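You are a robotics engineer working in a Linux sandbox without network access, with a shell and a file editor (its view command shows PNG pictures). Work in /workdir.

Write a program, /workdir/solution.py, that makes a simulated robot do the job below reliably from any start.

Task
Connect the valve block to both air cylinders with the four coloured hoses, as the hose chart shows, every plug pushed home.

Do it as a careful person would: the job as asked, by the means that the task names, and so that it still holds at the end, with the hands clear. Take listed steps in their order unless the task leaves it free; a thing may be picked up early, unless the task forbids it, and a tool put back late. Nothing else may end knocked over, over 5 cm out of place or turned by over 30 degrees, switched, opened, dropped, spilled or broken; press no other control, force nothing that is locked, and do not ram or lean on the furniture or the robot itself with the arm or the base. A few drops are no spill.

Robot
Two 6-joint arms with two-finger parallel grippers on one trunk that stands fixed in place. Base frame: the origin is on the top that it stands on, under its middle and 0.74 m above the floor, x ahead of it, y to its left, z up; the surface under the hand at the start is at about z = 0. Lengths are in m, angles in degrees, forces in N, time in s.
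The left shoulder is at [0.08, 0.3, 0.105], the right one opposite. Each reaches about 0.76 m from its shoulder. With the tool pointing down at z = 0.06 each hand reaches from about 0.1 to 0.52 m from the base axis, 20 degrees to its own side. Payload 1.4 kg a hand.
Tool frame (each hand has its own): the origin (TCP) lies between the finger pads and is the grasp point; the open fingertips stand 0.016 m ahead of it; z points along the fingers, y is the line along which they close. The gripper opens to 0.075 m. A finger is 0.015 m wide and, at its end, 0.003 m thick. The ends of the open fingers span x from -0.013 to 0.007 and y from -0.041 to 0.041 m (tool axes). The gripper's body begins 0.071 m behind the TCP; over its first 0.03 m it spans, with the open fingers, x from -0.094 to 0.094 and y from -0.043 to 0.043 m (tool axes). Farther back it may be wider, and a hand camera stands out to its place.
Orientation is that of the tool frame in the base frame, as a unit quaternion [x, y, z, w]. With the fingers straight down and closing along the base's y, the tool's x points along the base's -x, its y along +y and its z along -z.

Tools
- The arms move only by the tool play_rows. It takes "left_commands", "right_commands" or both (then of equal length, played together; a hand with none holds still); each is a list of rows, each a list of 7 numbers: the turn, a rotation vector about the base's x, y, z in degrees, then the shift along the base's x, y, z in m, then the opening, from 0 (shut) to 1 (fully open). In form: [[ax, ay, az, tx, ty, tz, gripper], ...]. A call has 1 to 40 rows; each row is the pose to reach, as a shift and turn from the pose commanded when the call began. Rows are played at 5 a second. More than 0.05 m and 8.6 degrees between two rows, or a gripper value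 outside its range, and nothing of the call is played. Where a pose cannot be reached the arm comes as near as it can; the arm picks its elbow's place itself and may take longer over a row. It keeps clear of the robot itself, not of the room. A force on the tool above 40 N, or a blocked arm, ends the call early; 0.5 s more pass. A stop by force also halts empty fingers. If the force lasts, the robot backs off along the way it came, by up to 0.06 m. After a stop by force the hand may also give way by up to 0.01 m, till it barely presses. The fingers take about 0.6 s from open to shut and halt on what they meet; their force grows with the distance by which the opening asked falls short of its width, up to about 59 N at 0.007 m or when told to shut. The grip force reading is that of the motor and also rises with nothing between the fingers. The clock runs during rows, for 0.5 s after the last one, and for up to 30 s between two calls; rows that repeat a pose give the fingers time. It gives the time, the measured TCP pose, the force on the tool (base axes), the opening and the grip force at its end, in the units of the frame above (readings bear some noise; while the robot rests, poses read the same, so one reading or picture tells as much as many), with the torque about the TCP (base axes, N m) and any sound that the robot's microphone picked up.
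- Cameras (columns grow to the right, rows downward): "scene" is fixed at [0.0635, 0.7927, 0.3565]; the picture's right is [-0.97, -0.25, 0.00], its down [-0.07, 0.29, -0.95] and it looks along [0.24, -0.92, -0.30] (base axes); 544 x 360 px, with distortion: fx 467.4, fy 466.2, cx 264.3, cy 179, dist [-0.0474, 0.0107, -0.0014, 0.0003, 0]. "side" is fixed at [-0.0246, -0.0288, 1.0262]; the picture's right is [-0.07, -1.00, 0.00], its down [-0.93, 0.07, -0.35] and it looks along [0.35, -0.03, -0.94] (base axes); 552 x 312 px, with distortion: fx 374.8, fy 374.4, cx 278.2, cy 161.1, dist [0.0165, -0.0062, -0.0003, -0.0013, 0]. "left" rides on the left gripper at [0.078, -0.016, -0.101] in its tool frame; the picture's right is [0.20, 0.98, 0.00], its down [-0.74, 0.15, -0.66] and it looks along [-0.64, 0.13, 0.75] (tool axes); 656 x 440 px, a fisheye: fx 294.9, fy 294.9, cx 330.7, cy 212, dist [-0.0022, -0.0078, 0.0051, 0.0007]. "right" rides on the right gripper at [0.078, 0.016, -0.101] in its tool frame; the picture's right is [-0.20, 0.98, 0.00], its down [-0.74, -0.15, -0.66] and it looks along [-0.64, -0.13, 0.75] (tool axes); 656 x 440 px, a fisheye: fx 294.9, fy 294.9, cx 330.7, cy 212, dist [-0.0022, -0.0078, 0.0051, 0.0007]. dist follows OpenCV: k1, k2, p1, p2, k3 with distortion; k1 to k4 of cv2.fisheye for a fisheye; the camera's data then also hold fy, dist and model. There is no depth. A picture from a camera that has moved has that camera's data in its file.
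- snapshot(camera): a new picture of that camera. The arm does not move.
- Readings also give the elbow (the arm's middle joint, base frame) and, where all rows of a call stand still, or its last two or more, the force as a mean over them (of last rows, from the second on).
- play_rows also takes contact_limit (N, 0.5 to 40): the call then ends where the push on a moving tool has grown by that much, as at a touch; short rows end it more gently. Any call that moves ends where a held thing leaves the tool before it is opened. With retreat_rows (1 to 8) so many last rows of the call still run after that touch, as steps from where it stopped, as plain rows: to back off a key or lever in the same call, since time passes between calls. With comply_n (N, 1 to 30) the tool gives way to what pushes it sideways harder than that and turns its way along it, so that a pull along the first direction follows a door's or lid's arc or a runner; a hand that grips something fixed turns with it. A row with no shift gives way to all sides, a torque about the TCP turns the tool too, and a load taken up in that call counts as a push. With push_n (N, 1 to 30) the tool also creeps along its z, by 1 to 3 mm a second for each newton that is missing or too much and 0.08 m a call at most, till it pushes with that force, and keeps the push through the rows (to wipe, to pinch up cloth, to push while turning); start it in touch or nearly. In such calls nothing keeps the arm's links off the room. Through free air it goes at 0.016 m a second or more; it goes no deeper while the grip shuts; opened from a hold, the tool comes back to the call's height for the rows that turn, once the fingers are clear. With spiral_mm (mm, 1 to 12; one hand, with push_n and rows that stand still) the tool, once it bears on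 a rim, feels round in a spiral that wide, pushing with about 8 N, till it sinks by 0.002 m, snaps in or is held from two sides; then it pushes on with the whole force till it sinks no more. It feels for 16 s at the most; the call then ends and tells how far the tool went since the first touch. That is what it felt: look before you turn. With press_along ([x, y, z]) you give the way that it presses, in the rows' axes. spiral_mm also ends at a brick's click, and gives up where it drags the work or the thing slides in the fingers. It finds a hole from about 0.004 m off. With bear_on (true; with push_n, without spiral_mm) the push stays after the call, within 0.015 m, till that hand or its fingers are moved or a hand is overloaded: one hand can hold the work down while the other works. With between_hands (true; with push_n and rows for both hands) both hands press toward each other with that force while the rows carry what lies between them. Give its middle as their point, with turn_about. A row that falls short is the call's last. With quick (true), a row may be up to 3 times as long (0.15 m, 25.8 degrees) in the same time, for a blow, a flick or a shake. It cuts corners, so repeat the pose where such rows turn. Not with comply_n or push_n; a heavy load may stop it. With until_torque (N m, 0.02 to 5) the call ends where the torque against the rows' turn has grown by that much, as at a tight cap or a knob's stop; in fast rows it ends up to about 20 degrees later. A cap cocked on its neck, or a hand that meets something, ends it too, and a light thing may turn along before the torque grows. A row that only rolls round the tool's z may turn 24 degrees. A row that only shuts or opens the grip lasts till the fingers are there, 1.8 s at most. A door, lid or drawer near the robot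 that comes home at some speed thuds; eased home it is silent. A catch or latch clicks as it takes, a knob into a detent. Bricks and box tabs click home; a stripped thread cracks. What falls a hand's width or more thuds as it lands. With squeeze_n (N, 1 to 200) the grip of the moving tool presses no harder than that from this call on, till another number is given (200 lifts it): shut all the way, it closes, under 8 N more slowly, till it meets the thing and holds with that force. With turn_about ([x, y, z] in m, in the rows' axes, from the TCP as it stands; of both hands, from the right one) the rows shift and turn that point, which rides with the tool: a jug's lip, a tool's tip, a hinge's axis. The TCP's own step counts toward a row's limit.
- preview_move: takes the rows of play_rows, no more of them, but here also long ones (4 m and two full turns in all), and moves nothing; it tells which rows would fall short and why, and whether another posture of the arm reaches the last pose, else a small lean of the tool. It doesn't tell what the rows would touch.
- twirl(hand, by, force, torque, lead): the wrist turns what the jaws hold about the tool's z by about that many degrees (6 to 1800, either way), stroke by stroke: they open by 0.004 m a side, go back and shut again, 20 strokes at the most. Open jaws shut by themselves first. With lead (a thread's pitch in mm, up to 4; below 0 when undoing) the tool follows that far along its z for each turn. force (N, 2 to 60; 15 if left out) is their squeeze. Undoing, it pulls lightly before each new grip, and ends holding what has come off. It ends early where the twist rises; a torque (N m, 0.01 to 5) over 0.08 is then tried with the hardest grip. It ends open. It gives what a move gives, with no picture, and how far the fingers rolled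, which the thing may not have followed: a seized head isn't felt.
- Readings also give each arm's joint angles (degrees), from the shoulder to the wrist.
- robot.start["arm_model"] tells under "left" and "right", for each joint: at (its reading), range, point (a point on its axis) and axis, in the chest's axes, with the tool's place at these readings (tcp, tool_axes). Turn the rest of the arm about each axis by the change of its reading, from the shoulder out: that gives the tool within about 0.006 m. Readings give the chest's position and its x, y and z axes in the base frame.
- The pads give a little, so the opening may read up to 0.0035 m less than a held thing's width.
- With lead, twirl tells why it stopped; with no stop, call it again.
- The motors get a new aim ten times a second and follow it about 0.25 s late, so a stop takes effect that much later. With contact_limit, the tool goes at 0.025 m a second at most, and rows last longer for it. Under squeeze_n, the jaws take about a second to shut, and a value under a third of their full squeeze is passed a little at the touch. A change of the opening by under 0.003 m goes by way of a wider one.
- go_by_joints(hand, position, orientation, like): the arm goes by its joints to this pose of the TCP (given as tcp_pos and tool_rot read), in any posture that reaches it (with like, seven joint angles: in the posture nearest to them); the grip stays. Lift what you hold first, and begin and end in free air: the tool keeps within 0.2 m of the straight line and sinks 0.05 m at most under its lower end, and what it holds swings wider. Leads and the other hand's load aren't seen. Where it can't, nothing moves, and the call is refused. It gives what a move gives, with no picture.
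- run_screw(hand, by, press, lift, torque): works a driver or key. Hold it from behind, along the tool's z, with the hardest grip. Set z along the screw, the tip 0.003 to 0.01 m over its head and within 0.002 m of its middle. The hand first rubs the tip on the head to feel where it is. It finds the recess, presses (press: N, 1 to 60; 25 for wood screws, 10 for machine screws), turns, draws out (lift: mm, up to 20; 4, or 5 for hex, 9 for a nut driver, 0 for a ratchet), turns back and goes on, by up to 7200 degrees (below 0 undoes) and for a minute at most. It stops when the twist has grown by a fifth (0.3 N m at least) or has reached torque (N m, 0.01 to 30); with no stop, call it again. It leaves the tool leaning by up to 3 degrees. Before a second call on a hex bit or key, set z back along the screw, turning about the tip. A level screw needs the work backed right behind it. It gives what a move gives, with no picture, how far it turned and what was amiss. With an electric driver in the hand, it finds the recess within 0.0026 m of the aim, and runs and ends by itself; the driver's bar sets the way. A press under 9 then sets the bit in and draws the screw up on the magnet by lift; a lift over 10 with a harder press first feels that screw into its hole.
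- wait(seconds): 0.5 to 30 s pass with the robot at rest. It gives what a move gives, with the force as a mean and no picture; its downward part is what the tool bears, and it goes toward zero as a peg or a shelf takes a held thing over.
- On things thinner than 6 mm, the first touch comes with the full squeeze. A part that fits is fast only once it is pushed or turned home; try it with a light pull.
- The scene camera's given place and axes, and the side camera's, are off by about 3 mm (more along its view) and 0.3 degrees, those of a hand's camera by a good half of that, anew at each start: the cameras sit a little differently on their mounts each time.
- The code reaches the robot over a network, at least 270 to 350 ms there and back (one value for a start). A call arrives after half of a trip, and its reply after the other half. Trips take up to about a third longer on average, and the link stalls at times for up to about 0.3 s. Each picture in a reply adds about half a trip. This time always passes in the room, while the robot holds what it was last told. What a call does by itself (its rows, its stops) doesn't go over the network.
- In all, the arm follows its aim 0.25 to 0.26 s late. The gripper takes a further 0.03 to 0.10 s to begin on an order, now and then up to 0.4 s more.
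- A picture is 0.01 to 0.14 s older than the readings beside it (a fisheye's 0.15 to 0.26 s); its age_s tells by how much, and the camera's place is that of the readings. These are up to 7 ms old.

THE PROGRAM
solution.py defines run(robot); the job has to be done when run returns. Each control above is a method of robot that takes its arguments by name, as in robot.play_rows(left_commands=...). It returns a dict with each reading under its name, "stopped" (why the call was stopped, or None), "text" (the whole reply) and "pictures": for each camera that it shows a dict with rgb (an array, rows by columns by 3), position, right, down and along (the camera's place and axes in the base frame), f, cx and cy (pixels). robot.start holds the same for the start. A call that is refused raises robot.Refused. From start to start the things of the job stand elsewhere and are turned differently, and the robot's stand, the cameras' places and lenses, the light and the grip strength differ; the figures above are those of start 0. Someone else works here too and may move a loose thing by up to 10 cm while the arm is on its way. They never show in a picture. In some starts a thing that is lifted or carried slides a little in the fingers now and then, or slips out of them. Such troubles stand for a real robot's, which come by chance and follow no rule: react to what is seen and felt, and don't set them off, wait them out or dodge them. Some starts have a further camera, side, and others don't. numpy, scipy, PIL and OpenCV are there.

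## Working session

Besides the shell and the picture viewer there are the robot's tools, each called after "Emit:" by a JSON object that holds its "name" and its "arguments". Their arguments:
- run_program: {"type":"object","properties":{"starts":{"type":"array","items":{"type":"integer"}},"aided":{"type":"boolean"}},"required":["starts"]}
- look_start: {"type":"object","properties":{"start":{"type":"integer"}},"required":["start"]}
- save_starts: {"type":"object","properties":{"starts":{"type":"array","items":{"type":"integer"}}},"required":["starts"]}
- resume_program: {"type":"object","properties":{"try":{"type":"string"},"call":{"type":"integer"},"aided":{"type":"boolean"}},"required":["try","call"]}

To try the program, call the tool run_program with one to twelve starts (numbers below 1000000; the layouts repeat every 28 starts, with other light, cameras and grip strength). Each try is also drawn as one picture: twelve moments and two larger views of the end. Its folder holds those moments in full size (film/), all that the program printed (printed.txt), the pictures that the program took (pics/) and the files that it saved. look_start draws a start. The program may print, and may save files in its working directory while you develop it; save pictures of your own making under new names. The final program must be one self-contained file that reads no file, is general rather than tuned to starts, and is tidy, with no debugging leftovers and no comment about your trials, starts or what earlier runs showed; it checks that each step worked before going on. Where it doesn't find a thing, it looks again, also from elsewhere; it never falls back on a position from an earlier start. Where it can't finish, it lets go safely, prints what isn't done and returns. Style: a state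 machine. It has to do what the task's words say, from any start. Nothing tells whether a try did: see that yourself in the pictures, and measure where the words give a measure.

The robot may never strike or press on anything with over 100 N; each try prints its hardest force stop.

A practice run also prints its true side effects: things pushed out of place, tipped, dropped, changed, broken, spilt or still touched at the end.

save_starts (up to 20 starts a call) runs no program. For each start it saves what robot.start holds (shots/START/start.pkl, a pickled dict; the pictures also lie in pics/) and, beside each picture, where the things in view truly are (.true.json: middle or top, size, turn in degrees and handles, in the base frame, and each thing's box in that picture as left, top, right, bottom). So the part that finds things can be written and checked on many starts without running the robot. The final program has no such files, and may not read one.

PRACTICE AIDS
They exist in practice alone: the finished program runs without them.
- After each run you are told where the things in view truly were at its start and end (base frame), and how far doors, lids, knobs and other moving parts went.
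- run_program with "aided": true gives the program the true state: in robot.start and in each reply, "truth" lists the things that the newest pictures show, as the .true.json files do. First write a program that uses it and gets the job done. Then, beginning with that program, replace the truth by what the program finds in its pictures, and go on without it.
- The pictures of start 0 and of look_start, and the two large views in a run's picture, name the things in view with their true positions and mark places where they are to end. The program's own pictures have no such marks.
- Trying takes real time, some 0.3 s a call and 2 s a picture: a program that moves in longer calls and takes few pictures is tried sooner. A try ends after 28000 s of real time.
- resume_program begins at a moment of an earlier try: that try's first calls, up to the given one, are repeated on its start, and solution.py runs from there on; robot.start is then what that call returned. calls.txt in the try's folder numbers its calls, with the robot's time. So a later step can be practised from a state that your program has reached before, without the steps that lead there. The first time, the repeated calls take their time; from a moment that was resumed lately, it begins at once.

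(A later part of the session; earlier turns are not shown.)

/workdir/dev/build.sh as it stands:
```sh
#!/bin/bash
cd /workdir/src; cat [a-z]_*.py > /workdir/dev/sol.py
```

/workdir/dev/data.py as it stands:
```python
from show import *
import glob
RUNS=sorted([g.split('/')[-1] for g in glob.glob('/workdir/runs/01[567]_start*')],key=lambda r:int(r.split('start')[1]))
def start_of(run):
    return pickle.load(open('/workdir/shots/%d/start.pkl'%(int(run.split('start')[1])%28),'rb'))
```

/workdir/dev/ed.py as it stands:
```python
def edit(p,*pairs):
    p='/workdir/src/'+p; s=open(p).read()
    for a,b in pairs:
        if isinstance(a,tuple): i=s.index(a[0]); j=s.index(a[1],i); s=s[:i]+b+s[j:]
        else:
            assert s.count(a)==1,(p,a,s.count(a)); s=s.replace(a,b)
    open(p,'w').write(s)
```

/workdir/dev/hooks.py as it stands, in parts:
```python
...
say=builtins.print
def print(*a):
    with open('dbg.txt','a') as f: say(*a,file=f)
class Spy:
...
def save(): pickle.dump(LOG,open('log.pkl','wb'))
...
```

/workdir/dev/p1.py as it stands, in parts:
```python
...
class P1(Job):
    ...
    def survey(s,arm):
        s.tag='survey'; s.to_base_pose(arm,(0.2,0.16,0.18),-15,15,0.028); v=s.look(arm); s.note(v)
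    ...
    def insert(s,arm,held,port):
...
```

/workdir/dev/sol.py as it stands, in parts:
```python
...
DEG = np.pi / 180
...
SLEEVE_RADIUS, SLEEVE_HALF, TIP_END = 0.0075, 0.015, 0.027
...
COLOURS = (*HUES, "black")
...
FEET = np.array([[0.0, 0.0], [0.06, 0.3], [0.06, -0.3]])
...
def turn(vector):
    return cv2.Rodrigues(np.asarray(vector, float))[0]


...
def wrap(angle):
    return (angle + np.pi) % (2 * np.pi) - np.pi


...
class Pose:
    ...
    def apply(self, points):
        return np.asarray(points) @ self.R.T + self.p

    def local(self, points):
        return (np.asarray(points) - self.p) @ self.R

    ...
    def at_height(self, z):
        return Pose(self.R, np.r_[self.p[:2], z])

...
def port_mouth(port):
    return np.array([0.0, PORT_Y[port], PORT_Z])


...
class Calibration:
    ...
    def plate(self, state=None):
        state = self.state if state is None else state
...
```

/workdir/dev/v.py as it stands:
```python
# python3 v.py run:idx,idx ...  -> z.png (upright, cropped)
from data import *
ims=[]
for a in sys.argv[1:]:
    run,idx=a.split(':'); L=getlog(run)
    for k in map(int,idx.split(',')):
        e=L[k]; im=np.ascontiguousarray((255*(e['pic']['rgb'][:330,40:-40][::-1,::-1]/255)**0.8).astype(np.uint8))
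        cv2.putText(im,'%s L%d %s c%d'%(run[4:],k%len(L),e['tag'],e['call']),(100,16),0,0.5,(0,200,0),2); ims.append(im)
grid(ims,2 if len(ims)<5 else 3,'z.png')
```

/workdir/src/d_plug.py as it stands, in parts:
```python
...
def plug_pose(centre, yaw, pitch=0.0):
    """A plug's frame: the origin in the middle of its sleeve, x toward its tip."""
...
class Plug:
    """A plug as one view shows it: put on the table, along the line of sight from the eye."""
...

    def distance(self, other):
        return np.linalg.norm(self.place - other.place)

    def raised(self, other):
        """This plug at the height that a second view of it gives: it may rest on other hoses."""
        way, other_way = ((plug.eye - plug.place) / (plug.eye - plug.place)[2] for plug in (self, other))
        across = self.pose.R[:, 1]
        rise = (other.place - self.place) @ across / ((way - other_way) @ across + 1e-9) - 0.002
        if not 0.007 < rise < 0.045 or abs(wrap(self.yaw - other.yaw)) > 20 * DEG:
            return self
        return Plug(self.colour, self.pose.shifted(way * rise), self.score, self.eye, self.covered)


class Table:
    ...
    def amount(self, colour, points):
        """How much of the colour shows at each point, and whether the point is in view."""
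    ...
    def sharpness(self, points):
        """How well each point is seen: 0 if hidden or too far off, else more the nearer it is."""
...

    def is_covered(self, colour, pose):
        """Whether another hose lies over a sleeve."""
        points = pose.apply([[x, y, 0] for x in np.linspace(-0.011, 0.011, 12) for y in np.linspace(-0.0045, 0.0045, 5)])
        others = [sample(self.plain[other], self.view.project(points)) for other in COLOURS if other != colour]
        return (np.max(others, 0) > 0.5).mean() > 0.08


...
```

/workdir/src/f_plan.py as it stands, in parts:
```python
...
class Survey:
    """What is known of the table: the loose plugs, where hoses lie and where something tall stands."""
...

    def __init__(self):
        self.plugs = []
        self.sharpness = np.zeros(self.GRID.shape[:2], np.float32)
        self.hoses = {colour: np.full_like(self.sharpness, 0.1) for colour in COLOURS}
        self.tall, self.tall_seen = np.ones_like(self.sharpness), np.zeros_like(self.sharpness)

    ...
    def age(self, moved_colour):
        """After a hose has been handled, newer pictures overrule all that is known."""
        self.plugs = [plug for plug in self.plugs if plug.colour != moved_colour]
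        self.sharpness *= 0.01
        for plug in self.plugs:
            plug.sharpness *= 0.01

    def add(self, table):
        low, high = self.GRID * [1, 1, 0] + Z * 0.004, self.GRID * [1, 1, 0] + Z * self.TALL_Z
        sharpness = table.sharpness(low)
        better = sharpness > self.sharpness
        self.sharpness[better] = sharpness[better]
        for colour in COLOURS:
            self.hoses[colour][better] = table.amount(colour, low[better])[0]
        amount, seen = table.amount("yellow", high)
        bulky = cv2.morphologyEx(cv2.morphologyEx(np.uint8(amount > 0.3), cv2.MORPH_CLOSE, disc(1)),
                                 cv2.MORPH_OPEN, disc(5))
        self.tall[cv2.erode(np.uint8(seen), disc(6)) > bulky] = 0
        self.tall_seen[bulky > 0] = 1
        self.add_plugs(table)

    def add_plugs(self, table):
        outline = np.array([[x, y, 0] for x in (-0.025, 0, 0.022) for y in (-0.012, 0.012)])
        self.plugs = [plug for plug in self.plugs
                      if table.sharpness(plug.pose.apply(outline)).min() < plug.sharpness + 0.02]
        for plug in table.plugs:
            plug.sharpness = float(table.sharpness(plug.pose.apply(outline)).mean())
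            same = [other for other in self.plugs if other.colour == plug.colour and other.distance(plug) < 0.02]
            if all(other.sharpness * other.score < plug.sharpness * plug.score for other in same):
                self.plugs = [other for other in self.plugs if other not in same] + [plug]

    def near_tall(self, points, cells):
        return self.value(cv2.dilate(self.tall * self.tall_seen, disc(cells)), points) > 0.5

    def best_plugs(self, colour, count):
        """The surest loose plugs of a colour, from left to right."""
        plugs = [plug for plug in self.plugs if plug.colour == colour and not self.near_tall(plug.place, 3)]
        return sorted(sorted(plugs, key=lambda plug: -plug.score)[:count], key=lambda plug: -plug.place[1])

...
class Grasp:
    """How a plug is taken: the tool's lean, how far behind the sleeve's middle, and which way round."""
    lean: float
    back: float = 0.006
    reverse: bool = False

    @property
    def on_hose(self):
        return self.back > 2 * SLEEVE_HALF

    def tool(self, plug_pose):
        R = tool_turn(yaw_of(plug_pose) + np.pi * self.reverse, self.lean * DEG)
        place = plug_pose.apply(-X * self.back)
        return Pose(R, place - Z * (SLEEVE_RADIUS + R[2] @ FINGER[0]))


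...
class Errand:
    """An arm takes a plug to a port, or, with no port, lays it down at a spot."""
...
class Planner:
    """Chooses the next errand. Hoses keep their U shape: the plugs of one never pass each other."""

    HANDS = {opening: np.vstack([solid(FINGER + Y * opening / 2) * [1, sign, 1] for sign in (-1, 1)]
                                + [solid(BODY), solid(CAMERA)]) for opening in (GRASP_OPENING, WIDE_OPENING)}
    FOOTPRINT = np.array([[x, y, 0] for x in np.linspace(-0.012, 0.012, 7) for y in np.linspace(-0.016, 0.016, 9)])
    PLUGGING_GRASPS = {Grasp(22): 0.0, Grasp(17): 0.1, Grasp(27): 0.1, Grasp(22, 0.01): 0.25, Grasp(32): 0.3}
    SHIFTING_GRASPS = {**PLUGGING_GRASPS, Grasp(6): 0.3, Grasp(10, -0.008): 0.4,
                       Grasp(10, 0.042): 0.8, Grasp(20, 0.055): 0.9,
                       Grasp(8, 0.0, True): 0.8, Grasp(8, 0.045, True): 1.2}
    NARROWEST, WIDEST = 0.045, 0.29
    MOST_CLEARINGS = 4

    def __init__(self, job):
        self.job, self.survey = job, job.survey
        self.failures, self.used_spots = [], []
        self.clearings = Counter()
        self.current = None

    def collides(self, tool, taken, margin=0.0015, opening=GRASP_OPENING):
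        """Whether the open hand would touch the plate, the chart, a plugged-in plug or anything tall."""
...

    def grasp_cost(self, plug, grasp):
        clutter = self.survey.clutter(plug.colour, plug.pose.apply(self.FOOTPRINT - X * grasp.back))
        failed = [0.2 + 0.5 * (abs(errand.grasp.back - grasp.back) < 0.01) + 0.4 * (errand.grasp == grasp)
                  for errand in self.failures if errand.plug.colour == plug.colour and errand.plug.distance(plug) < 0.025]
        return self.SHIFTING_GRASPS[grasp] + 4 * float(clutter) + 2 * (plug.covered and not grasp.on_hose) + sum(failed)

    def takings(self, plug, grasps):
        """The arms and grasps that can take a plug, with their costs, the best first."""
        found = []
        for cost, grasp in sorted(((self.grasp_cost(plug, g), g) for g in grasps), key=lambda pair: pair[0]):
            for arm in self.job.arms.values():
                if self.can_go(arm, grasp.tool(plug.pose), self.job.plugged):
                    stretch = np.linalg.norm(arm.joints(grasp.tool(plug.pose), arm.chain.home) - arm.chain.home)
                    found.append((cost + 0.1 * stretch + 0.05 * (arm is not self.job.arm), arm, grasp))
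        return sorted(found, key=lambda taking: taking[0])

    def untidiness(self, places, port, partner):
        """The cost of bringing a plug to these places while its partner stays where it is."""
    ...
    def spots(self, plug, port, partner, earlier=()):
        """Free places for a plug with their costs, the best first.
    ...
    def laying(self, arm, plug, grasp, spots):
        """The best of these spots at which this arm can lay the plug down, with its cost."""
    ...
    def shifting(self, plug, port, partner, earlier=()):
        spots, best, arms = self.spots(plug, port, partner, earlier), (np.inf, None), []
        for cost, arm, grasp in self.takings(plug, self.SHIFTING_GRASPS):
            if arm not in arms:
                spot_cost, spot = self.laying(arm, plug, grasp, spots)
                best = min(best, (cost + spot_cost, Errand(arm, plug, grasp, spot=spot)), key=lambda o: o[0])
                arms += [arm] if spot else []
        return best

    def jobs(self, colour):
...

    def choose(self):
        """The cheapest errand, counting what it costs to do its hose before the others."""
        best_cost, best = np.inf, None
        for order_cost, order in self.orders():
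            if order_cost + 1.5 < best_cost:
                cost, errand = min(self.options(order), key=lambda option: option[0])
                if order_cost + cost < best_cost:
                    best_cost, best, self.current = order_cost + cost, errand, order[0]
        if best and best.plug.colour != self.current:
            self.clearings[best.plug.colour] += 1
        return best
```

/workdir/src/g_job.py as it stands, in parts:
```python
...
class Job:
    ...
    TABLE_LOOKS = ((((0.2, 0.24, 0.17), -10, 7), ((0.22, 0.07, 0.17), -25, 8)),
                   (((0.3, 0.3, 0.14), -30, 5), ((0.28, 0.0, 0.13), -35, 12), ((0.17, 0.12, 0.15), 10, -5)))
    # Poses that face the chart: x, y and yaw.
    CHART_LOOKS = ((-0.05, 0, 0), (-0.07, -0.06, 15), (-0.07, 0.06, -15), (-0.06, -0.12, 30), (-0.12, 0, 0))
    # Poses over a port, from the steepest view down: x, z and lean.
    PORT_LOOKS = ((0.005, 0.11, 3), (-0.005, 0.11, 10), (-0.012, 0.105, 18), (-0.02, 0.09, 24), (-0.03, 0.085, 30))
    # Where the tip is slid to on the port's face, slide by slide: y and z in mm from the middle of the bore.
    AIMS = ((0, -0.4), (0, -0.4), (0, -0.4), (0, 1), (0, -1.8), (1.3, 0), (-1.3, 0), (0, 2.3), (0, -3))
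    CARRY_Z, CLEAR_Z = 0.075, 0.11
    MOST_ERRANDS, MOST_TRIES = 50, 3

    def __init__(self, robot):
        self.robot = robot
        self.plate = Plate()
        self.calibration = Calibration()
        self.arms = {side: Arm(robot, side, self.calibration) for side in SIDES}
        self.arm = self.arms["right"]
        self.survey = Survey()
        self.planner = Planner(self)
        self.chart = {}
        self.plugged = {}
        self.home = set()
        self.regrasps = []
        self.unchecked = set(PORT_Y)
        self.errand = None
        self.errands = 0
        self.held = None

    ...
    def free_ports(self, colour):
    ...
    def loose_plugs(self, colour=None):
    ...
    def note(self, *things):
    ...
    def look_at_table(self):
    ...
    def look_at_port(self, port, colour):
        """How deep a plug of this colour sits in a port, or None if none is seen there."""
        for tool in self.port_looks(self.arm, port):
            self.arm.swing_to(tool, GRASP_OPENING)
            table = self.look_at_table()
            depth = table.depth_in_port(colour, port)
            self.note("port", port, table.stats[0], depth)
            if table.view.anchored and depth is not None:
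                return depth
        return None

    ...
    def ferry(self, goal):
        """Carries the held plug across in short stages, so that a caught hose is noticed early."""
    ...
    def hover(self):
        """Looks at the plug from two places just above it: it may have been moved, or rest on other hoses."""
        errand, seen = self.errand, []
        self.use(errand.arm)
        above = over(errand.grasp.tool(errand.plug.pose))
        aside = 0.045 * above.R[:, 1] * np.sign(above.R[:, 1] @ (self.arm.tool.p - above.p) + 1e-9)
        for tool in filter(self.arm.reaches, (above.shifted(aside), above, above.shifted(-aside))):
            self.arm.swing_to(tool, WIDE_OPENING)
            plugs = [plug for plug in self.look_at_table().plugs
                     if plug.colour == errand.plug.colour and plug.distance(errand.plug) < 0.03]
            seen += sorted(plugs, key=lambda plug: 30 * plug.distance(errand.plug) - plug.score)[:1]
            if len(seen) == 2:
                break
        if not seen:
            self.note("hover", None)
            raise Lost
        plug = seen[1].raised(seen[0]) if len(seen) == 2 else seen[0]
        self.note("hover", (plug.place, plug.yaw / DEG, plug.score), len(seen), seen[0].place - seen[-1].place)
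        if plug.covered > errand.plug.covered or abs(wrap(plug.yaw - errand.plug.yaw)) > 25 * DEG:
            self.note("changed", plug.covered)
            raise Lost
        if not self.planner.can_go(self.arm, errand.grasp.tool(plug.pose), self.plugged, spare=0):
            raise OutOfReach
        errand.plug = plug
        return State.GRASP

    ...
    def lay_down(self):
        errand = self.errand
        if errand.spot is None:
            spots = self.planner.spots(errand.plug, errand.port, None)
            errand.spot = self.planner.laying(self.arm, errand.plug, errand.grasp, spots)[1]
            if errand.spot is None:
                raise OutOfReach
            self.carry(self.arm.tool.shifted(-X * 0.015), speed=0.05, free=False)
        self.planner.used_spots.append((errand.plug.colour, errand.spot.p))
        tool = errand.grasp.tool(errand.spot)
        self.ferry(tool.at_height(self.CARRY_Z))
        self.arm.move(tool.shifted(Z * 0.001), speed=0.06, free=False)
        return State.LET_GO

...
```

```bash
cd /workdir/dev && cat > e.py <<'EOF'
from ed import edit
edit('d_plug.py',
('''    def distance(self, other):
        return np.linalg.norm(self.place - other.place)
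''','''    def distance(self, other):
        return np.linalg.norm(self.place - other.place)

    def resembles(self, other):
        return self.colour == other.colour and self.distance(other) < 0.03 and abs(wrap(self.yaw - other.yaw)) < 25 * DEG
'''),
("        if not 0.007 < rise < 0.045 or abs(wrap(self.yaw - other.yaw)) > 20 * DEG:","        if not 0.007 < rise < 0.045:"),
('''    def is_covered(self, colour, pose):''','''    def hose_bits(self, colour):
        """Straight bits of a hose, each given as a plug that would lie in its place."""
        places = self.GRID[::2, ::2].reshape(-1, 3) - 0.004 * Z
        places = places[(self.amount(colour, places)[0] > 0.6) & (self.sharpness(places) > 0.1)]
        if not len(places):
            return []
        yaws = np.arange(-90, 90, 10) * DEG
        patch = np.array([[[x, y, 0] for x in np.linspace(-0.018, 0.018, 9)] for y in (0, -0.006, 0.006)])
        patches = np.array([patch @ turn(Z * yaw).T for yaw in yaws])
        amounts = self.amount(colour, places[:, None, None, None] + patches)[0].mean(-1)
        scores, bits = amounts[..., 0] - amounts[..., 1:].sum(-1), []
        for k in np.argsort(-scores.max(1)):
            bit = Plug(colour, plug_pose(places[k] + 0.004 * Z, yaws[scores[k].argmax()]), scores[k].max(),
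                       self.view.camera.p)
            if bit.score > 0.5 and all(bit.distance(other) > 0.012 for other in bits):
                bits.append(bit)
        return bits

    def is_covered(self, colour, pose):'''),
)
edit('f_plan.py',
('''    def __init__(self):
        self.plugs = []
''','''    def __init__(self, calibration):
        self.calibration = calibration
        self.plugs, self.tables = [], []
'''),
('''        self.sharpness *= 0.01
''','''        self.tables = []
        self.sharpness *= 0.01
'''),
('''        self.add_plugs(table)

''','''        self.tables = self.tables[-11:] + [table]
        self.add_plugs(table)

'''),
(('        for plug in table.plugs:\n','    def near_tall'),'''        earlier = list(self.plugs)
        for plug in table.plugs:
            plug.sharpness = float(table.sharpness(plug.pose.apply(outline)).mean())
            same = min((other for other in earlier if other.colour == plug.colour), key=plug.distance, default=None)
            if same is None or same.distance(plug) > 0.02:
                self.plugs.append(plug)
                continue
            earlier.remove(same)
            if same.sharpness * same.score < plug.sharpness * plug.score:
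                self.plugs[self.plugs.index(same)] = plug

'''),
(('    def best_plugs(self, colour, count):','        return sorted(sorted('),'''    def in_work_area(self, plug):
        """Whether a find is in front of the plate, and no part of the robot's feet or of a fixture nearby."""
        from_feet = np.linalg.norm(self.calibration.plate().apply(plug.place)[:2] - FEET, axis=1).min()
        return abs(plug.place[1]) < 0.42 and from_feet > 0.09 and not self.near_tall(plug.place, 3)

    def best_plugs(self, colour, count):
        """The surest loose plugs of a colour, from left to right."""
        plugs = [plug for plug in self.plugs if plug.colour == colour and self.in_work_area(plug)]
'''),
(('    """How a plug is taken','    def tool(self'),'''    """How a plug is taken: the tool's lean, how far behind the sleeve's middle, and which way round.

    A tug takes a bit of hose, away from its plugs.
    """
    lean: float
    back: float = 0.006
    reverse: bool = False
    tug: bool = False

    @property
    def on_hose(self):
        return self.tug or self.back > 2 * SLEEVE_HALF

'''),
(('    PLUGGING_GRASPS = {','    NARROWEST'),'''    PLUGGING_GRASPS = {Grasp(22): 0.0, Grasp(17): 0.1, Grasp(27): 0.1, Grasp(22, 0.01): 0.25, Grasp(32): 0.3}
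    SHIFTING_GRASPS = {**PLUGGING_GRASPS, Grasp(6): 0.3, Grasp(10, -0.008): 0.4,
                       Grasp(10, 0.042): 0.8, Grasp(20, 0.055): 0.9,
                       Grasp(8, 0.0, True): 0.8, Grasp(8, 0.045, True): 1.2}
    TUGGING_GRASPS = {Grasp(10, 0.0, tug=True): 0.0, Grasp(25, 0.0, tug=True): 0.2}
'''),
(('    def grasp_cost(self, plug, grasp):','            for arm in self.job.arms.values():'),'''    def grasp_cost(self, plug, grasp):
        """What speaks against a grasp: other hoses and plugs under the fingers, and earlier failures."""
        footprint = plug.pose.apply(self.FOOTPRINT - X * grasp.back)
        clutter = float(self.survey.clutter(plug.colour, footprint))
        for other in self.job.loose_plugs(plug.colour):
            if other is not plug:
                clutter += (np.abs(other.pose.local(footprint)[:, :2]) < [0.022, SLEEVE_RADIUS]).all(1).mean()
        failed = [0.2 + 0.5 * (abs(errand.grasp.back - grasp.back) < 0.01) + 0.4 * (errand.grasp == grasp)
                  for errand in self.failures if errand.plug.colour == plug.colour and errand.plug.distance(plug) < 0.025]
        return 4 * clutter + 2 * (plug.covered and not grasp.on_hose) + sum(failed)

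    def takings(self, plug, grasps):
        """The arms and grasps that can take a plug, with their costs, the best first."""
        found = []
        for grasp in grasps:
            cost = grasps[grasp] + self.grasp_cost(plug, grasp)
'''),
('''    def choose(self):
        """The cheapest errand, counting what it costs to do its hose before the others."""
''','''    def tugging(self, colour):
        """The last resort for a plug that is hidden, caught or out of reach: its hose is drawn into the open."""
        ports = self.job.free_ports(colour)
        ends = [port_mouth(port) for port in self.job.chart[colour] if port not in ports]
        bits = [bit for table in self.survey.tables for bit in table.hose_bits(colour) if self.survey.in_work_area(bit)]
        choices = [(cost - 10 * sum(np.linalg.norm(bit.place - end) for end in ends), bit, arm, grasp)
                   for bit in bits[::1 + len(bits) // 60] for cost, arm, grasp in self.takings(bit, self.TUGGING_GRASPS)]
        for _, bit, arm, grasp in sorted(choices, key=lambda choice: choice[0])[:5]:
            spot = self.laying(arm, bit, grasp, self.spots(bit, ports[0], None))[1]
            if spot:
                return Errand(arm, bit, grasp, spot=spot)
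        return None

    def choose(self):
        """The cheapest errand, counting what it costs to do its hose before the others."""
'''),
('''        return best
''' if False else '''            self.clearings[best.plug.colour] += 1
        return best
''','''            self.clearings[best.plug.colour] += 1
        for colour in filter(self.job.free_ports, COLOURS):
            if (best is None or best_cost > self.HOPELESS) and self.tugs[colour] < self.MOST_TUGS:
                self.tugs[colour] += 1
                best = self.tugging(colour) or best
        return best
'''),
("    MOST_CLEARINGS = 4\n","    MOST_CLEARINGS, MOST_TUGS = 4, 6\n"),
("        self.clearings = Counter()\n","        self.clearings, self.tugs = Counter(), Counter()\n"),
)
edit('f_plan.py',(('        for colour in filter(self.job.free_ports, COLOURS):','        return best\n'),'''        for colour in filter(self.job.free_ports, COLOURS):
            if best is None and self.tugs[colour] < self.MOST_TUGS:
                self.tugs[colour] += 1
                best = self.tugging(colour)
'''))
edit('g_job.py',
("self.survey = Survey()","self.survey = Survey(self.calibration)"),
(('            plugs = [plug for plug in self.look_at_table().plugs','            seen += '),'''            table = self.look_at_table()
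            plugs = filter(errand.plug.resembles, table.hose_bits(errand.plug.colour) if errand.grasp.tug else table.plugs)
'''),
(('        if plug.covered > errand.plug.covered or','            self.note("changed"'),'''        if plug.covered > errand.plug.covered:
            errand.plug.covered = True
'''),
("        self.ferry(tool.at_height(self.CARRY_Z))\n","        self.ferry(tool.at_height(self.TUG_Z if errand.grasp.tug else self.CARRY_Z))\n"),
("CARRY_Z, CLEAR_Z = 0.075, 0.11","CARRY_Z, CLEAR_Z, TUG_Z = 0.075, 0.11, 0.14"),
)
EOF
python3 e.py; bash build.sh; sed -n '/def takings/,/def untidiness/p' ../src/f_plan.py; sed -n '/def hover/,/def grasp/p' ../src/g_job.py; cat ../src/b_view.py | sed -n '1,40p'
```

```text
    def takings(self, plug, grasps):
        """The arms and grasps that can take a plug, with their costs, the best first."""
        found = []
        for grasp in grasps:
            cost = grasps[grasp] + self.grasp_cost(plug, grasp)
            for arm in self.job.arms.values():
                if self.can_go(arm, grasp.tool(plug.pose), self.job.plugged):
                    stretch = np.linalg.norm(arm.joints(grasp.tool(plug.pose), arm.chain.home) - arm.chain.home)
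                    found.append((cost + 0.1 * stretch + 0.05 * (arm is not self.job.arm), arm, grasp))
        return sorted(found, key=lambda taking: taking[0])

    def untidiness(self, places, port, partner):
    def hover(self):
        """Looks at the plug from two places just above it: it may have been moved, or rest on other hoses."""
        errand, seen = self.errand, []
        self.use(errand.arm)
        above = over(errand.grasp.tool(errand.plug.pose))
        aside = 0.045 * above.R[:, 1] * np.sign(above.R[:, 1] @ (self.arm.tool.p - above.p) + 1e-9)
        for tool in filter(self.arm.reaches, (above.shifted(aside), above, above.shifted(-aside))):
            self.arm.swing_to(tool, WIDE_OPENING)
            table = self.look_at_table()
            plugs = filter(errand.plug.resembles, table.hose_bits(errand.plug.colour) if errand.grasp.tug else table.plugs)
            seen += sorted(plugs, key=lambda plug: 30 * plug.distance(errand.plug) - plug.score)[:1]
            if len(seen) == 2:
                break
        if not seen:
            self.note("hover", None)
            raise Lost
        plug = seen[1].raised(seen[0]) if len(seen) == 2 else seen[0]
        self.note("hover", (plug.place, plug.yaw / DEG, plug.score), len(seen), seen[0].place - seen[-1].place)
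        if plug.covered > errand.plug.covered:
            errand.plug.covered = True
            self.note("changed", plug.covered)
            raise Lost
        if not self.planner.can_go(self.arm, errand.grasp.tool(plug.pose), self.plugged, spare=0):
            raise OutOfReach
        errand.plug = plug
        return State.GRASP

    def grasp(self):


# ---------------------------------------------------------------- pictures

def camera_pose(picture):
    axes = np.array([picture["right"], picture["down"], picture["along"]]).T
    return Pose(nearest_turn(axes), picture["position"])


def sample(image, pixels):
    """Bilinear samples of an image at an array of pixels of any shape."""
    shape, count = pixels.shape[:-1], int(np.prod(pixels.shape[:-1]))
    grid = np.zeros((count // 1024 + 1, 1024, 2), np.float32)
    grid.reshape(-1, 2)[:count] = pixels.reshape(-1, 2)
    values = cv2.remap(image, grid, None, cv2.INTER_LINEAR)
    return values.reshape((-1,) + image.shape[2:])[:count].reshape(shape + image.shape[2:])


def disc(radius):
    return cv2.getStructuringElement(cv2.MORPH_ELLIPSE, (2 * radius + 1, 2 * radius + 1))


class View:
    """One picture of a hand's fisheye camera, with the gripper masked out."""

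    def __init__(self, picture, mount, opening):
        self.rgb = picture["rgb"].astype(np.float32)
        self.focal = np.array([picture["f"], picture.get("fy", picture["f"])], np.float32)
        self.centre = np.array([picture["cx"], picture["cy"]], np.float32)
        self.dist = [float(k) for k in picture["dist"]]
        self.size = np.array(self.rgb.shape[1::-1])
        self.mount, self.opening = mount, opening
        self.camera = None
        self.anchored = False
        self.fingers = self.finger_mask()
        self.free = (cv2.dilate(self.fingers | self.rim_mask(), disc(5)) == 0).astype(np.float32)
        self.gradients = {}

    def pixel(self, points):
        """Pixels of points in the camera's frame."""
```

```bash
cd /workdir/dev && cat > e.py <<'EOF'
from ed import edit
edit('g_job.py',
('''            self.note("hover", None)
''','''            self.note("hover", None)
            self.survey.forget(errand.plug)
'''))
edit('f_plan.py',
('''    def add(self, table):
''','''    def forget(self, plug):
        self.plugs = [other for other in self.plugs if other is not plug]

    def add(self, table):
'''))
EOF
python3 e.py; bash build.sh; cat > ../solution.py <<'EOF'
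import sys; sys.path.insert(0,'/workdir/dev')
from hooks import *
_lp=Job.loose_plugs
def lp(s,colour=None):
    n=len(s.plugged); t=sum(s.planner.tugs.values())
    if (n==1 and t<1) or (n==3 and t<3) or (n==6 and t<4) or (n==7 and t<6): return []
    return _lp(s,colour)
Job.loose_plugs=lp
_tug=Planner.tugging
def tug(s,colour):
    half=[c for c in COLOURS if len(s.job.free_ports(c))==1]
    if half and colour not in half: s.tugs[colour]-=1; return None
    t=time.time(); e=_tug(s,colour); print('  TUG',colour,e is not None,round(time.time()-t,1)); return e
Planner.tugging=tug
def run(robot):
    robot=Spy(robot); job=Job(robot); job.MOST_ERRANDS=32
    try: job.run()
    finally: save(); say(''.join(sorted(job.plugged)),job.errands)
EOF
```

```text
(no output)
```

Emit:
{"name": "run_program", "arguments": {"starts": [59,63], "aided": true}}

```text
start 59: the program ran to its end; ended at 1920 s after 831 calls; force stops 0; side effects: none; picture: runs/029_start59/film.png
truly, at the start (base frame, m): yellow air hose middle [0.176, 0.265, 0.003]; yellow hose plug middle [0.289, 0.273, 0.008], turned -107.0 degrees; yellow hose plug middle [0.266, 0.197, 0.008], turned -107.0 degrees; blue air hose middle [0.199, 0.099, 0.003]; blue hose plug middle [0.308, 0.121, 0.008], turned -99.0 degrees; blue hose plug middle [0.297, 0.034, 0.008], turned -104.0 degrees; black air hose middle [0.252, 0.021, 0.004]; black hose plug middle [0.362, 0.039, 0.007], turned -105.0 degrees; black hose plug middle [0.348, -0.041, 0.007], turned -100.0 degrees; red air hose middle [0.226, -0.27, 0.003]; red hose plug middle [0.306, -0.191, 0.008], turned -66.0 degrees; red hose plug middle [0.338, -0.264, 0.008], turned -66.0 degrees; small yellow cylinder middle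 [0.31, 0.385, 0.035], turned -83.0 degrees; small yellow cylinder middle [0.385, 0.475, 0.035], turned -88.0 degrees; small yellow cylinder middle [0.215, 0.385, 0.035], turned -96.0 degrees; small yellow cylinder middle [0.29, 0.475, 0.035], turned -93.0 degrees
truly, at the end (base frame, m): yellow air hose middle [0.321, -0.135, 0.034]; yellow hose plug middle [0.397, -0.008, 0.036], turned -89.0 degrees; yellow hose plug middle [0.301, -0.192, 0.008], turned 121.0 degrees; blue air hose middle [0.307, 0.131, 0.017]; blue hose plug middle [0.398, 0.235, 0.036], turned -90.0 degrees; blue hose plug middle [0.398, 0.028, 0.036], turned -90.0 degrees; black air hose middle [0.295, -0.09, 0.018]; black hose plug middle [0.398, -0.044, 0.036], turned -90.0 degrees; black hose plug middle [0.398, -0.135, 0.036], turned -90.0 degrees; red air hose middle [0.295, 0.111, 0.019]; red hose plug middle [0.398, 0.155, 0.036], turned -90.0 degrees; red hose plug middle [0.398, 0.064, 0.036], turned -90.0 degrees; small yellow cylinder middle [0.215, 0.385, 0.035], turned -96.0 degrees; small yellow cylinder middle [0.31, 0.385, 0.035], turned -83.0 degrees; small yellow cylinder middle [0.195, 0.475, 0.035], turned -86.0 degrees; small yellow cylinder middle [0.29, 0.475, 0.035], turned -93.0 degrees
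Not done: the yellow hose is not home in port D.
1234ABC 33

start 63: the program ran to its end; ended at 1551 s after 667 calls; force stops 0; side effects: none; picture: runs/029_start63/film.png
truly, at the start (base frame, m): yellow air hose middle [0.195, 0.244, 0.003]; yellow hose plug middle [0.304, 0.275, 0.008], turned -95.0 degrees; yellow hose plug middle [0.296, 0.195, 0.008], turned -95.0 degrees; blue air hose middle [0.204, 0.082, 0.003]; blue hose plug middle [0.307, 0.128, 0.008], turned -87.0 degrees; blue hose plug middle [0.312, 0.048, 0.008], turned -87.0 degrees; black air hose middle [0.219, -0.014, 0.003]; black hose plug middle [0.332, -0.012, 0.008], turned -110.0 degrees; black hose plug middle [0.305, -0.087, 0.008], turned -110.0 degrees; red air hose middle [0.248, -0.249, 0.003]; red hose plug middle [0.351, -0.204, 0.008], turned -87.0 degrees; red hose plug middle [0.355, -0.283, 0.008], turned -87.0 degrees; small yellow cylinder middle [0.31, 0.385, 0.035], turned -83.0 degrees; small yellow cylinder middle [0.385, 0.475, 0.035], turned -88.0 degrees; small yellow cylinder middle [0.215, 0.385, 0.035], turned -96.0 degrees; small yellow cylinder middle [0.29, 0.475, 0.035], turned -93.0 degrees
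truly, at the end (base frame, m): yellow air hose middle [0.184, 0.266, 0.003]; yellow hose plug middle [0.303, 0.275, 0.008], turned -98.0 degrees; yellow hose plug middle [0.273, 0.231, 0.008], turned -88.0 degrees; blue air hose middle [0.367, 0.153, 0.042]; blue hose plug middle [0.398, 0.235, 0.036], turned -90.0 degrees; blue hose plug middle [0.397, 0.028, 0.036], turned -91.0 degrees; black air hose middle [0.295, -0.085, 0.018]; black hose plug middle [0.398, -0.044, 0.036], turned -90.0 degrees; black hose plug middle [0.398, -0.135, 0.036], turned -90.0 degrees; red air hose middle [0.261, 0.087, 0.013]; red hose plug middle [0.391, 0.155, 0.036], turned -90.0 degrees; red hose plug middle [0.27, -0.071, 0.008], turned -166.0 degrees; small yellow cylinder middle [0.215, 0.385, 0.035], turned -96.0 degrees; small yellow cylinder middle [0.31, 0.385, 0.035], turned -83.0 degrees; small yellow cylinder middle [0.195, 0.475, 0.035], turned -86.0 degrees; filler leaflet middle [0.564, 0.57, 0.133], turned -90.0 degrees
Not done: the red hose is not home in port 1.
Not done: the red hose is not home in port B.
Not done: the yellow hose is not home in port 3.
Not done: the yellow hose is not home in port D.
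24ABC 33
```

```bash
cd /workdir && python3 dev/lg.py 029_start59 029_start63 | sed -E 's/; tip \[[^]]*\]//g; s/; hover \(\[[^]]*,7\.5\][^)]*\) 2 \[[^]]*\]//; s/; NOANCHOR [0-9]+ 0 0.0//g' | cut -c1-260
```

```text
== 029_start59
start
right bla(-64,-51,-11|0.63) 22/6/0 -> C c16 L5; TUG black True 5.0
right bla(-153,-9,50|0.73) 10/0/0 -> ([-140,-50],0) c67 L23; hover ([-162.7,-21.9,18.0] 60.00 0.66) 2 [-4.0,0.0,0.0]; down [-0.8,0.2,-2.5]; grip 1.4; EXC grasp Lost
left bla(-47,30,9|0.73) 22/6/0 -> 4 c88 L30
left blu(-100,112,-12|0.99) 22/6/0 -> A c118 L39; TUG blue True 3.2
left blu(-109,-2,-59|0.77) 10/0/0 -> ([-170,20],0) c168 L57; hover ([-122.0,22.0,7.5] -70.00 0.53) 1 [0.0,0.0,0.0]; down [3.1,-1.5,1.7]; EXC grasp Lost; TUG blue True 2.6
left blu(-129,46,-59|0.72) 10/0/0 -> ([-170,20],0) c206 L71; down [0.5,-0.4,4.5]; grip 0.2; EXC grasp Lost
left yel(-141,189,-17|0.96) 22/6/0 -> ([-220,160],0) c223 L76; down [2.5,-0.4,3.9]
left blu(-202,65,-76|1.00) 22/6/0 -> 2 c243 L82; down [-1.8,0.3,2.6]
right red(-105,-206,24|0.80) 22/6/0 -> ([-120,10],0) c275 L91
left red(-118,12,19|0.83) 22/6/0 -> B c298 L97
left red(-161,-133,-93|0.88) 22/6/0 -> 1 c335 L108; down [-2.2,0.6,1.7]; TUG yellow False 2.4
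left yel(-131,259,-15|1.00) 10/-8/0 -> ([-150,210],0) c394 L128
left yel(-211,155,-27|1.00) 6/6/0 -> ([-210,-70],0) c414 L134; down [0.6,0.6,2.9]
right yel(-205,136,41|1.00) 22/6/0 -> 3 c436 L140; TUG yellow True 2.8
right yel(-209,17,80|0.76) 10/0/0 -> ([-140,-220],0) c488 L158; down [0.0,0.1,2.7]; grip 2.0; held back [13.3,19.6,0.1]; EXC lay_down Lost; TUG yellow True 2.2
right yel(-209,-181,10|0.63) 10/0/0 -> ([-190,-220],0) c528 L172; down [-1.1,-0.6,5.3]; grip 0.0; EXC grasp Lost
right yel(-258,-155,1|0.65) 22/6/0 -> D c544 L177; hover None; EXC hover Lost
right yel(-254,-157,-177|0.91) 8/45/1 -> ([-210,-120],0) c547 L178; down [-1.3,-0.9,4.8]; grip 0.0; EXC grasp Lost
right yel(-257,-159,173|0.70) 10/-8/0 -> ([-190,-220],0) c563 L183; down [-0.7,0.1,2.8]
right yel(-190,-211,98|0.88) 22/6/0 -> D c584 L189; NOANCHOR 193 91 0.59; push 14 15.0 False; ## 611 1448.2 stopped in row 4 (right hand): the arm was blocked; the coand; slipped 13.8; EXC push_home Lost; port D 0.16 None; port D 0.17 None; port D 0.21 None; p
right yel(-38,-229,122|0.89) 6/6/0 -> ([-120,-260],0) c623 L202; NOANCHOR 202 25 0.64; down [11.8,-2.0,1.1]
right yel(-92,-234,68|0.71) 22/6/0 -> D c646 L208; down [12.2,-2.0,0.9]; grip 1.5; EXC grasp Lost
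right yel(-110,-223,61|0.83) 17/6/0 -> D c664 L213; down [13.4,-4.3,0.8]; grip 1.7; EXC grasp Lost
right yel(-126,-215,59|0.85) 22/6/0 -> D c682 L218; down [14.8,-2.0,3.3]; grip 0.0; EXC grasp Lost
right yel(-131,-203,46|0.85) 17/6/0 -> D c700 L223; down [16.0,-3.8,3.3]; grip 0.0; EXC grasp Lost
right yel(-137,-191,34|0.87) 27/6/0 -> D c718 L228; down [15.4,0.7,0.7]; grip 14.0; free fit 0.28 0.51 [13.9,-1.7,-2.0,-0.4,4.3,-10.0]; first fit 0.51 [18.1,-0.5,-6.3] -14.6; held 0.41 [1.7,-0.2,-0.2,0.0,-0.1,0.2]; bad hold False
right yel(-206,-176,21|0.88) 10/-8/0 -> ([-110,-190],0) c746 L235; NOANCHOR 235 42 0.59; NOANCHOR 237 52 0.55; down [13.4,-1.0,2.1]; grip 4.6; EXC grasp Lost
right yel(-193,-175,23|0.80) 6/6/0 -> ([-140,-180],0) c764 L240; NOANCHOR 240 37 0.56; NOANCHOR 242 59 0.56; down [13.6,-0.5,2.5]
right yel(-134,-191,29|0.86) 27/6/0 -> D c786 L246; down [13.9,0.4,0.7]; grip 4.4; EXC grasp Lost
right yel(-115,-206,36|0.83) 22/10/0 -> D c804 L251; NOANCHOR 252 90 0.58; down [25.8,3.0,9.1]; EXC grasp Lost
right yel(-114,-204,36|0.79) 32/6/0 -> D c816 L254; down [17.7,2.5,3.9]; grip 4.8; EXC grasp Lost
== 029_start63
start
right bla(-103,-95,-21|0.89) 22/6/0 -> C c16 L5; TUG black True 3.9
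right bla(-194,-109,80|0.77) 10/0/0 -> ([-140,-50],0) c66 L23; grip 2.8
right bla(-18,12,26|0.61) 22/6/0 -> 4 c87 L29; hover ([-17.3,18.5,7.5] 39.02 0.73) 1 [0.0,0.0,0.0]; down [-1.6,1.9,17.0]; EXC grasp Lost
right bla(-17,18,39|0.73) 17/6/0 -> 4 c99 L33; down [-4.3,1.7,17.0]; EXC grasp Lost
right bla(-17,17,36|0.71) 27/6/0 -> 4 c112 L37; down [-3.2,3.1,19.2]; EXC grasp Lost
right bla(-17,17,36|0.71) 22/10/0 -> 4 c124 L40; down [-0.9,0.7,9.5]; EXC grasp Lost
right bla(-17,17,36|0.71) 32/6/0 -> 4 c135 L43; down [-2.4,0.0,14.9]; EXC grasp Lost
right bla(-17,17,36|0.71) 22/6/0 -> 4 c147 L46; down [-6.4,1.6,12.1]; EXC grasp Lost
left yel(-114,188,-5|1.00) 22/6/0 -> ([-140,220],0) c161 L50
right bla(-19,16,38|0.69) 10/42/0 -> ([-110,-20],0) c182 L56; down [0.5,-0.2,3.6]; grip 0.1; EXC grasp Lost
right bla(-38,30,25|0.63) 27/6/0 -> 4 c200 L61
right blu(-100,38,-2|0.92) 22/6/0 -> 2 c227 L69; TUG blue True 4.6
left blu(-197,6,-70|0.65) 10/0/0 -> ([-140,180],0) c279 L87; down [-0.0,0.5,2.4]; grip 2.4; held back [11.9,-16.6,-2.1]; EXC lay_down Lost; TUG blue True 6.3
left blu(-165,194,59|0.83) 10/0/0 -> ([-200,170],0) c319 L101; hover None; EXC hover Lost
left blu(-110,148,4|1.00) 22/6/0 -> A c326 L104
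right red(-58,-213,1|0.96) 22/6/0 -> ([-110,-10],0) c356 L112
right red(-88,-231,-40|0.81) 22/6/0 -> ([-130,-90],0) c384 L120
left red(-104,-10,7|0.63) 22/6/0 -> B c407 L126; push 14 14.9 False; ## 431 1047.9 stopped in row 4 (left hand): the arm was blocked; the coande; slipped 13.5; EXC push_home Lost; port B 0.93 7.2; first fit 0.80 [9.6,-0.1,9.8] -2.7; ## 443 1072.8 stopped in ro
left red(-131,-88,-67|0.93) 22/6/0 -> 1 c478 L145; down [8.1,-2.0,14.0]; EXC grasp Lost
left red(-132,-90,-62|0.89) 17/6/0 -> 1 c490 L148; down [10.0,-1.7,14.5]; EXC grasp Lost
left red(-133,-89,-65|0.92) 27/6/0 -> 1 c502 L151; down [14.0,-5.0,15.0]; EXC grasp Lost
left red(-133,-89,-65|0.92) 22/10/0 -> 1 c514 L154; down [13.1,-0.4,15.1]; EXC grasp Lost
left red(-133,-89,-65|0.92) 10/-8/0 -> ([-140,50],0) c526 L157; down [12.2,-3.4,15.3]; EXC grasp Lost
left red(-132,-91,-71|1.00) 32/6/0 -> 1 c538 L160; down [15.2,-1.8,14.5]; EXC grasp Lost
left red(-132,-91,-71|1.00) 20/55/0 -> ([-120,50],0) c550 L163; down [11.4,-0.0,5.8]; grip 0.0; EXC grasp Lost
left red(-141,-91,-71|0.91) 22/6/0 -> 1 c568 L168; down [10.3,-0.5,14.5]; EXC grasp Lost
left red(-141,-96,-70|0.92) 10/-8/0 -> ([-140,50],0) c580 L171; down [11.3,-5.0,14.6]; EXC grasp Lost
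left red(-141,-95,-71|1.00) 10/42/0 -> ([-140,50],0) c592 L174; down [12.3,-0.3,6.8]; EXC grasp Lost
left red(-141,-95,-71|1.00) 17/6/0 -> 1 c604 L177; down [12.7,-1.0,15.2]; EXC grasp Lost
left red(-141,-95,-71|1.00) 20/55/0 -> ([-130,70],0) c616 L180; down [11.4,0.1,5.5]; grip 0.0; EXC grasp Lost
left red(-153,-91,-77|0.96) 10/42/0 -> ([-140,50],0) c634 L185; down [11.8,3.5,3.6]; grip 0.1; EXC grasp Lost
left red(-155,-86,-79|0.99) 20/55/0 -> ([-130,50],0) c652 L190; down [11.2,1.8,5.2]; grip 0.0; EXC grasp Lost
```

```bash
cd /workdir && grep -h '##' runs/029_start59/dbg.txt runs/029_start63/dbg.txt runs/028_start62/dbg.txt runs/027_start11/dbg.txt| cut -c1-700; grep -n -B12 -A30 '## 431' runs/029_start63/dbg.txt | cut -c1-150; sed -n 428,436p runs/029_start63/calls.txt | cut -c1-300
```

```text
   ## 611 1448.2 stopped in row 4 (right hand): the arm was blocked; the commanded pose is now the measured one ['stopped in row 4 (right hand): the arm was blocked; the commanded pose is now the measured one']
   ## 431 1047.9 stopped in row 4 (left hand): the arm was blocked; the commanded pose is now the measured one ['stopped in row 4 (left hand): the arm was blocked; the commanded pose is now the measured one']
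   ## 443 1072.8 stopped in row 9 (left hand): the arm was blocked; the commanded pose is now the measured one ['stopped in row 9 (left hand): the arm was blocked; the commanded pose is now the measured one']
   ## 457 1100.5 stopped in row 4 (left hand): the arm was blocked (hand on something outside); the commanded pose is now the measured one ['stopped in row 4 (left hand): the arm was blocked (hand on something outside); the commanded pose is now the measured one']
   ## 470 1126.9 stopped in row 4 (left hand): the arm was blocked; the commanded pose is now the measured one ['stopped in row 4 (left hand): the arm was blocked; the commanded pose is now the measured one']
   ## 372 894.7 stopped in row 4 (left hand): the arm was blocked; the commanded pose is now the measured one ['stopped in row 4 (left hand): the arm was blocked; the commanded pose is now the measured one']
   ## 431 1002.4 stopped in row 4 (right hand): the arm was blocked (hand on something outside); the commanded pose is now the measured one ['stopped in row 4 (right hand): the arm was blocked (hand on something outside); the commanded pose is now the measured one']
256-   down [0.7, 0.3, 0.1]
257-   grip 13.6mm
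258-    look 129 l 164 0.83 [-0.  -0.1  0.1] [ 0.2 -0.  -0.1]
259-   colour 0.91
260-   first fit 0.92 [3.5, 0.1, 10.2] -0.6mm
261-    look 130 l 171 0.81 [-0.1 -0.  -0.2] [ 0.1 -0.2  0.1]
262-   held 0.96 [-0.3, -0.1, -0.0, -0.1, -0.1, 0.7]
263-    look 131 l 134 0.74 [-0.  0. -0.] [ 0.2 -0.1  0.1]
264-   held 1.00 [-0.3, -0.0, -0.0, -0.1, -0.2, 1.1]
265-    look 132 l 120 0.73 [-0.1  1.  -0.1] [-0.7 -0.6  1.7]
266-   tip [7.7, 0.2, -0.8]
267-   push 14 14.9mm False
268:   ## 431 1047.9 stopped in row 4 (left hand): the arm was blocked; the commanded pose is now the measured one ['stopped in row 4 (left hand): the
269-   slipped 13.5mm
270-  EXC push_home Lost
271-    look 133 l 136 0.68 [-0.  -0.1  0. ] [ 0.  -0.1  0.5]
272-   port B 0.93 7.2mm
273-    look 134 l 151 0.81 [-0.1  0.   0. ] [ 0.  -0.1  0.3]
274-   grip 13.5mm
275-    look 135 l 125 0.81 [-0.   0.1 -0.1] [-0.  -0.3  0.1]
276-   colour 0.98
277-   first fit 0.80 [9.6, -0.1, 9.8] -2.7mm
278-   ## 443 1072.8 stopped in row 9 (left hand): the arm was blocked; the commanded pose is now the measured one ['stopped in row 9 (left hand): the
279-   slipped 13.5mm
280-  EXC push_home Lost
281-    look 136 l 143 0.72 [-0.  -0.2 -0.1] [0.2 0.1 0.3]
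282-   port B 0.91 5.2mm
283-    look 137 l 154 0.82 [-0.1  0.  -0. ] [-0.1 -0.2  0.1]
284-   grip 13.4mm
285-    look 138 l 115 0.75 [ 0.1  0.1 -0.1] [-0.  -0.2 -0.1]
286-   free fit 0.61 0.83 [-2.2, -0.7, -0.1, 0.2, -0.5, 5.4]
287-   colour 1.00
288-   first fit 0.83 [6.9, 0.3, 13.1] 1.5mm
289-   push 14 15.0mm False
290-   push 18 16.2mm False
291-   ## 457 1100.5 stopped in row 4 (left hand): the arm was blocked (hand on something outside); the commanded pose is now the measured one ['stopp
292-   slipped 13.4mm
293-  EXC push_home Lost
294-    look 139 l 143 0.72 [ 0.  -0.1 -0. ] [0.1 0.2 0.2]
295-   port B 0.94 8.0mm
296-    look 140 l 150 0.81 [-0.1  0.  -0. ] [-0.  -0.3  0.3]
297-   grip 13.1mm
298-    look 141 l 122 0.78 [-0.   0.1 -0.1] [-0.2 -0.2  0. ]
428 1042.4 s play_rows
429 1042.8 s snapshot
430 1045.6 s play_rows
431 1047.9 s play_rows
432 1049.7 s play_rows
433 1052.1 s play_rows
434 1055.4 s play_rows
435 1055.8 s snapshot
436 1059.8 s play_rows
```

```bash
cd /workdir/dev && grep -n -B14 -A12 '## 611' ../runs/029_start59/dbg.txt | cut -c1-110; python3 v.py 029_start63:131,133 029_start59:194,195,196,197
```

```text
366-   down [-0.3, -0.1, 1.6]
367-   grip 13.8mm
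368-    look 192 r 94 0.82 [ 0. -0.  0.] [ 0.1 -0.   0. ]
369-   colour 0.94
370-   first fit 0.72 [-1.8, -0.7, 13.2] 0.9mm
371-  LOOK 193 r 91 0.59 [0.  0.  0.1] [-0.2  0.1  0.1]
372-   held 0.59 [-1.5, 0.2, 0.2, -0.0, -0.3, 0.1]
373-    look 194 r 102 0.79 [0.  0.1 0.2] [-0.2  0.3 -0.2]
374-   held 0.73 [-1.7, 0.3, 0.2, -0.0, -0.3, 0.1]
375-  LOOK 195 r 81 0.71 [ 0.   0.1 -0.3] [-2.   1.3  0.1]
376-   tip [2.2, 0.4, 0.7]
377-  LOOK 196 r 85 0.74 [-0.   0.1 -0.2] [-2.2  1.2 -0.4]
378-   tip [10.5, -1.2, -1.9]
379-   push 14 15.0mm False
380:   ## 611 1448.2 stopped in row 4 (right hand): the arm was blocked; the commanded pose is now the measure
381-   slipped 13.8mm
382-  EXC push_home Lost
383-    look 197 r 94 0.71 [ 0. -0. -0.] [ 0.1  0.  -0.2]
384-   port D 0.16 None
385-    look 198 r 106 0.78 [-0.   0.  -0.1] [ 0.  -0.1 -0.2]
386-   port D 0.17 None
387-    look 199 r 117 0.86 [-0.1 -0.  -0.1] [ 0.1 -0.1  0.1]
388-   port D 0.21 None
389-    look 200 r 106 0.79 [ 0.1 -0.  -0.1] [-0.1  0.  -0.1]
390-   port D 0.16 None
391-    look 201 r 102 0.74 [-0.1  0.   0. ] [ 0.1 -0.1 -0.3]
392-   port D 0.17 None
```

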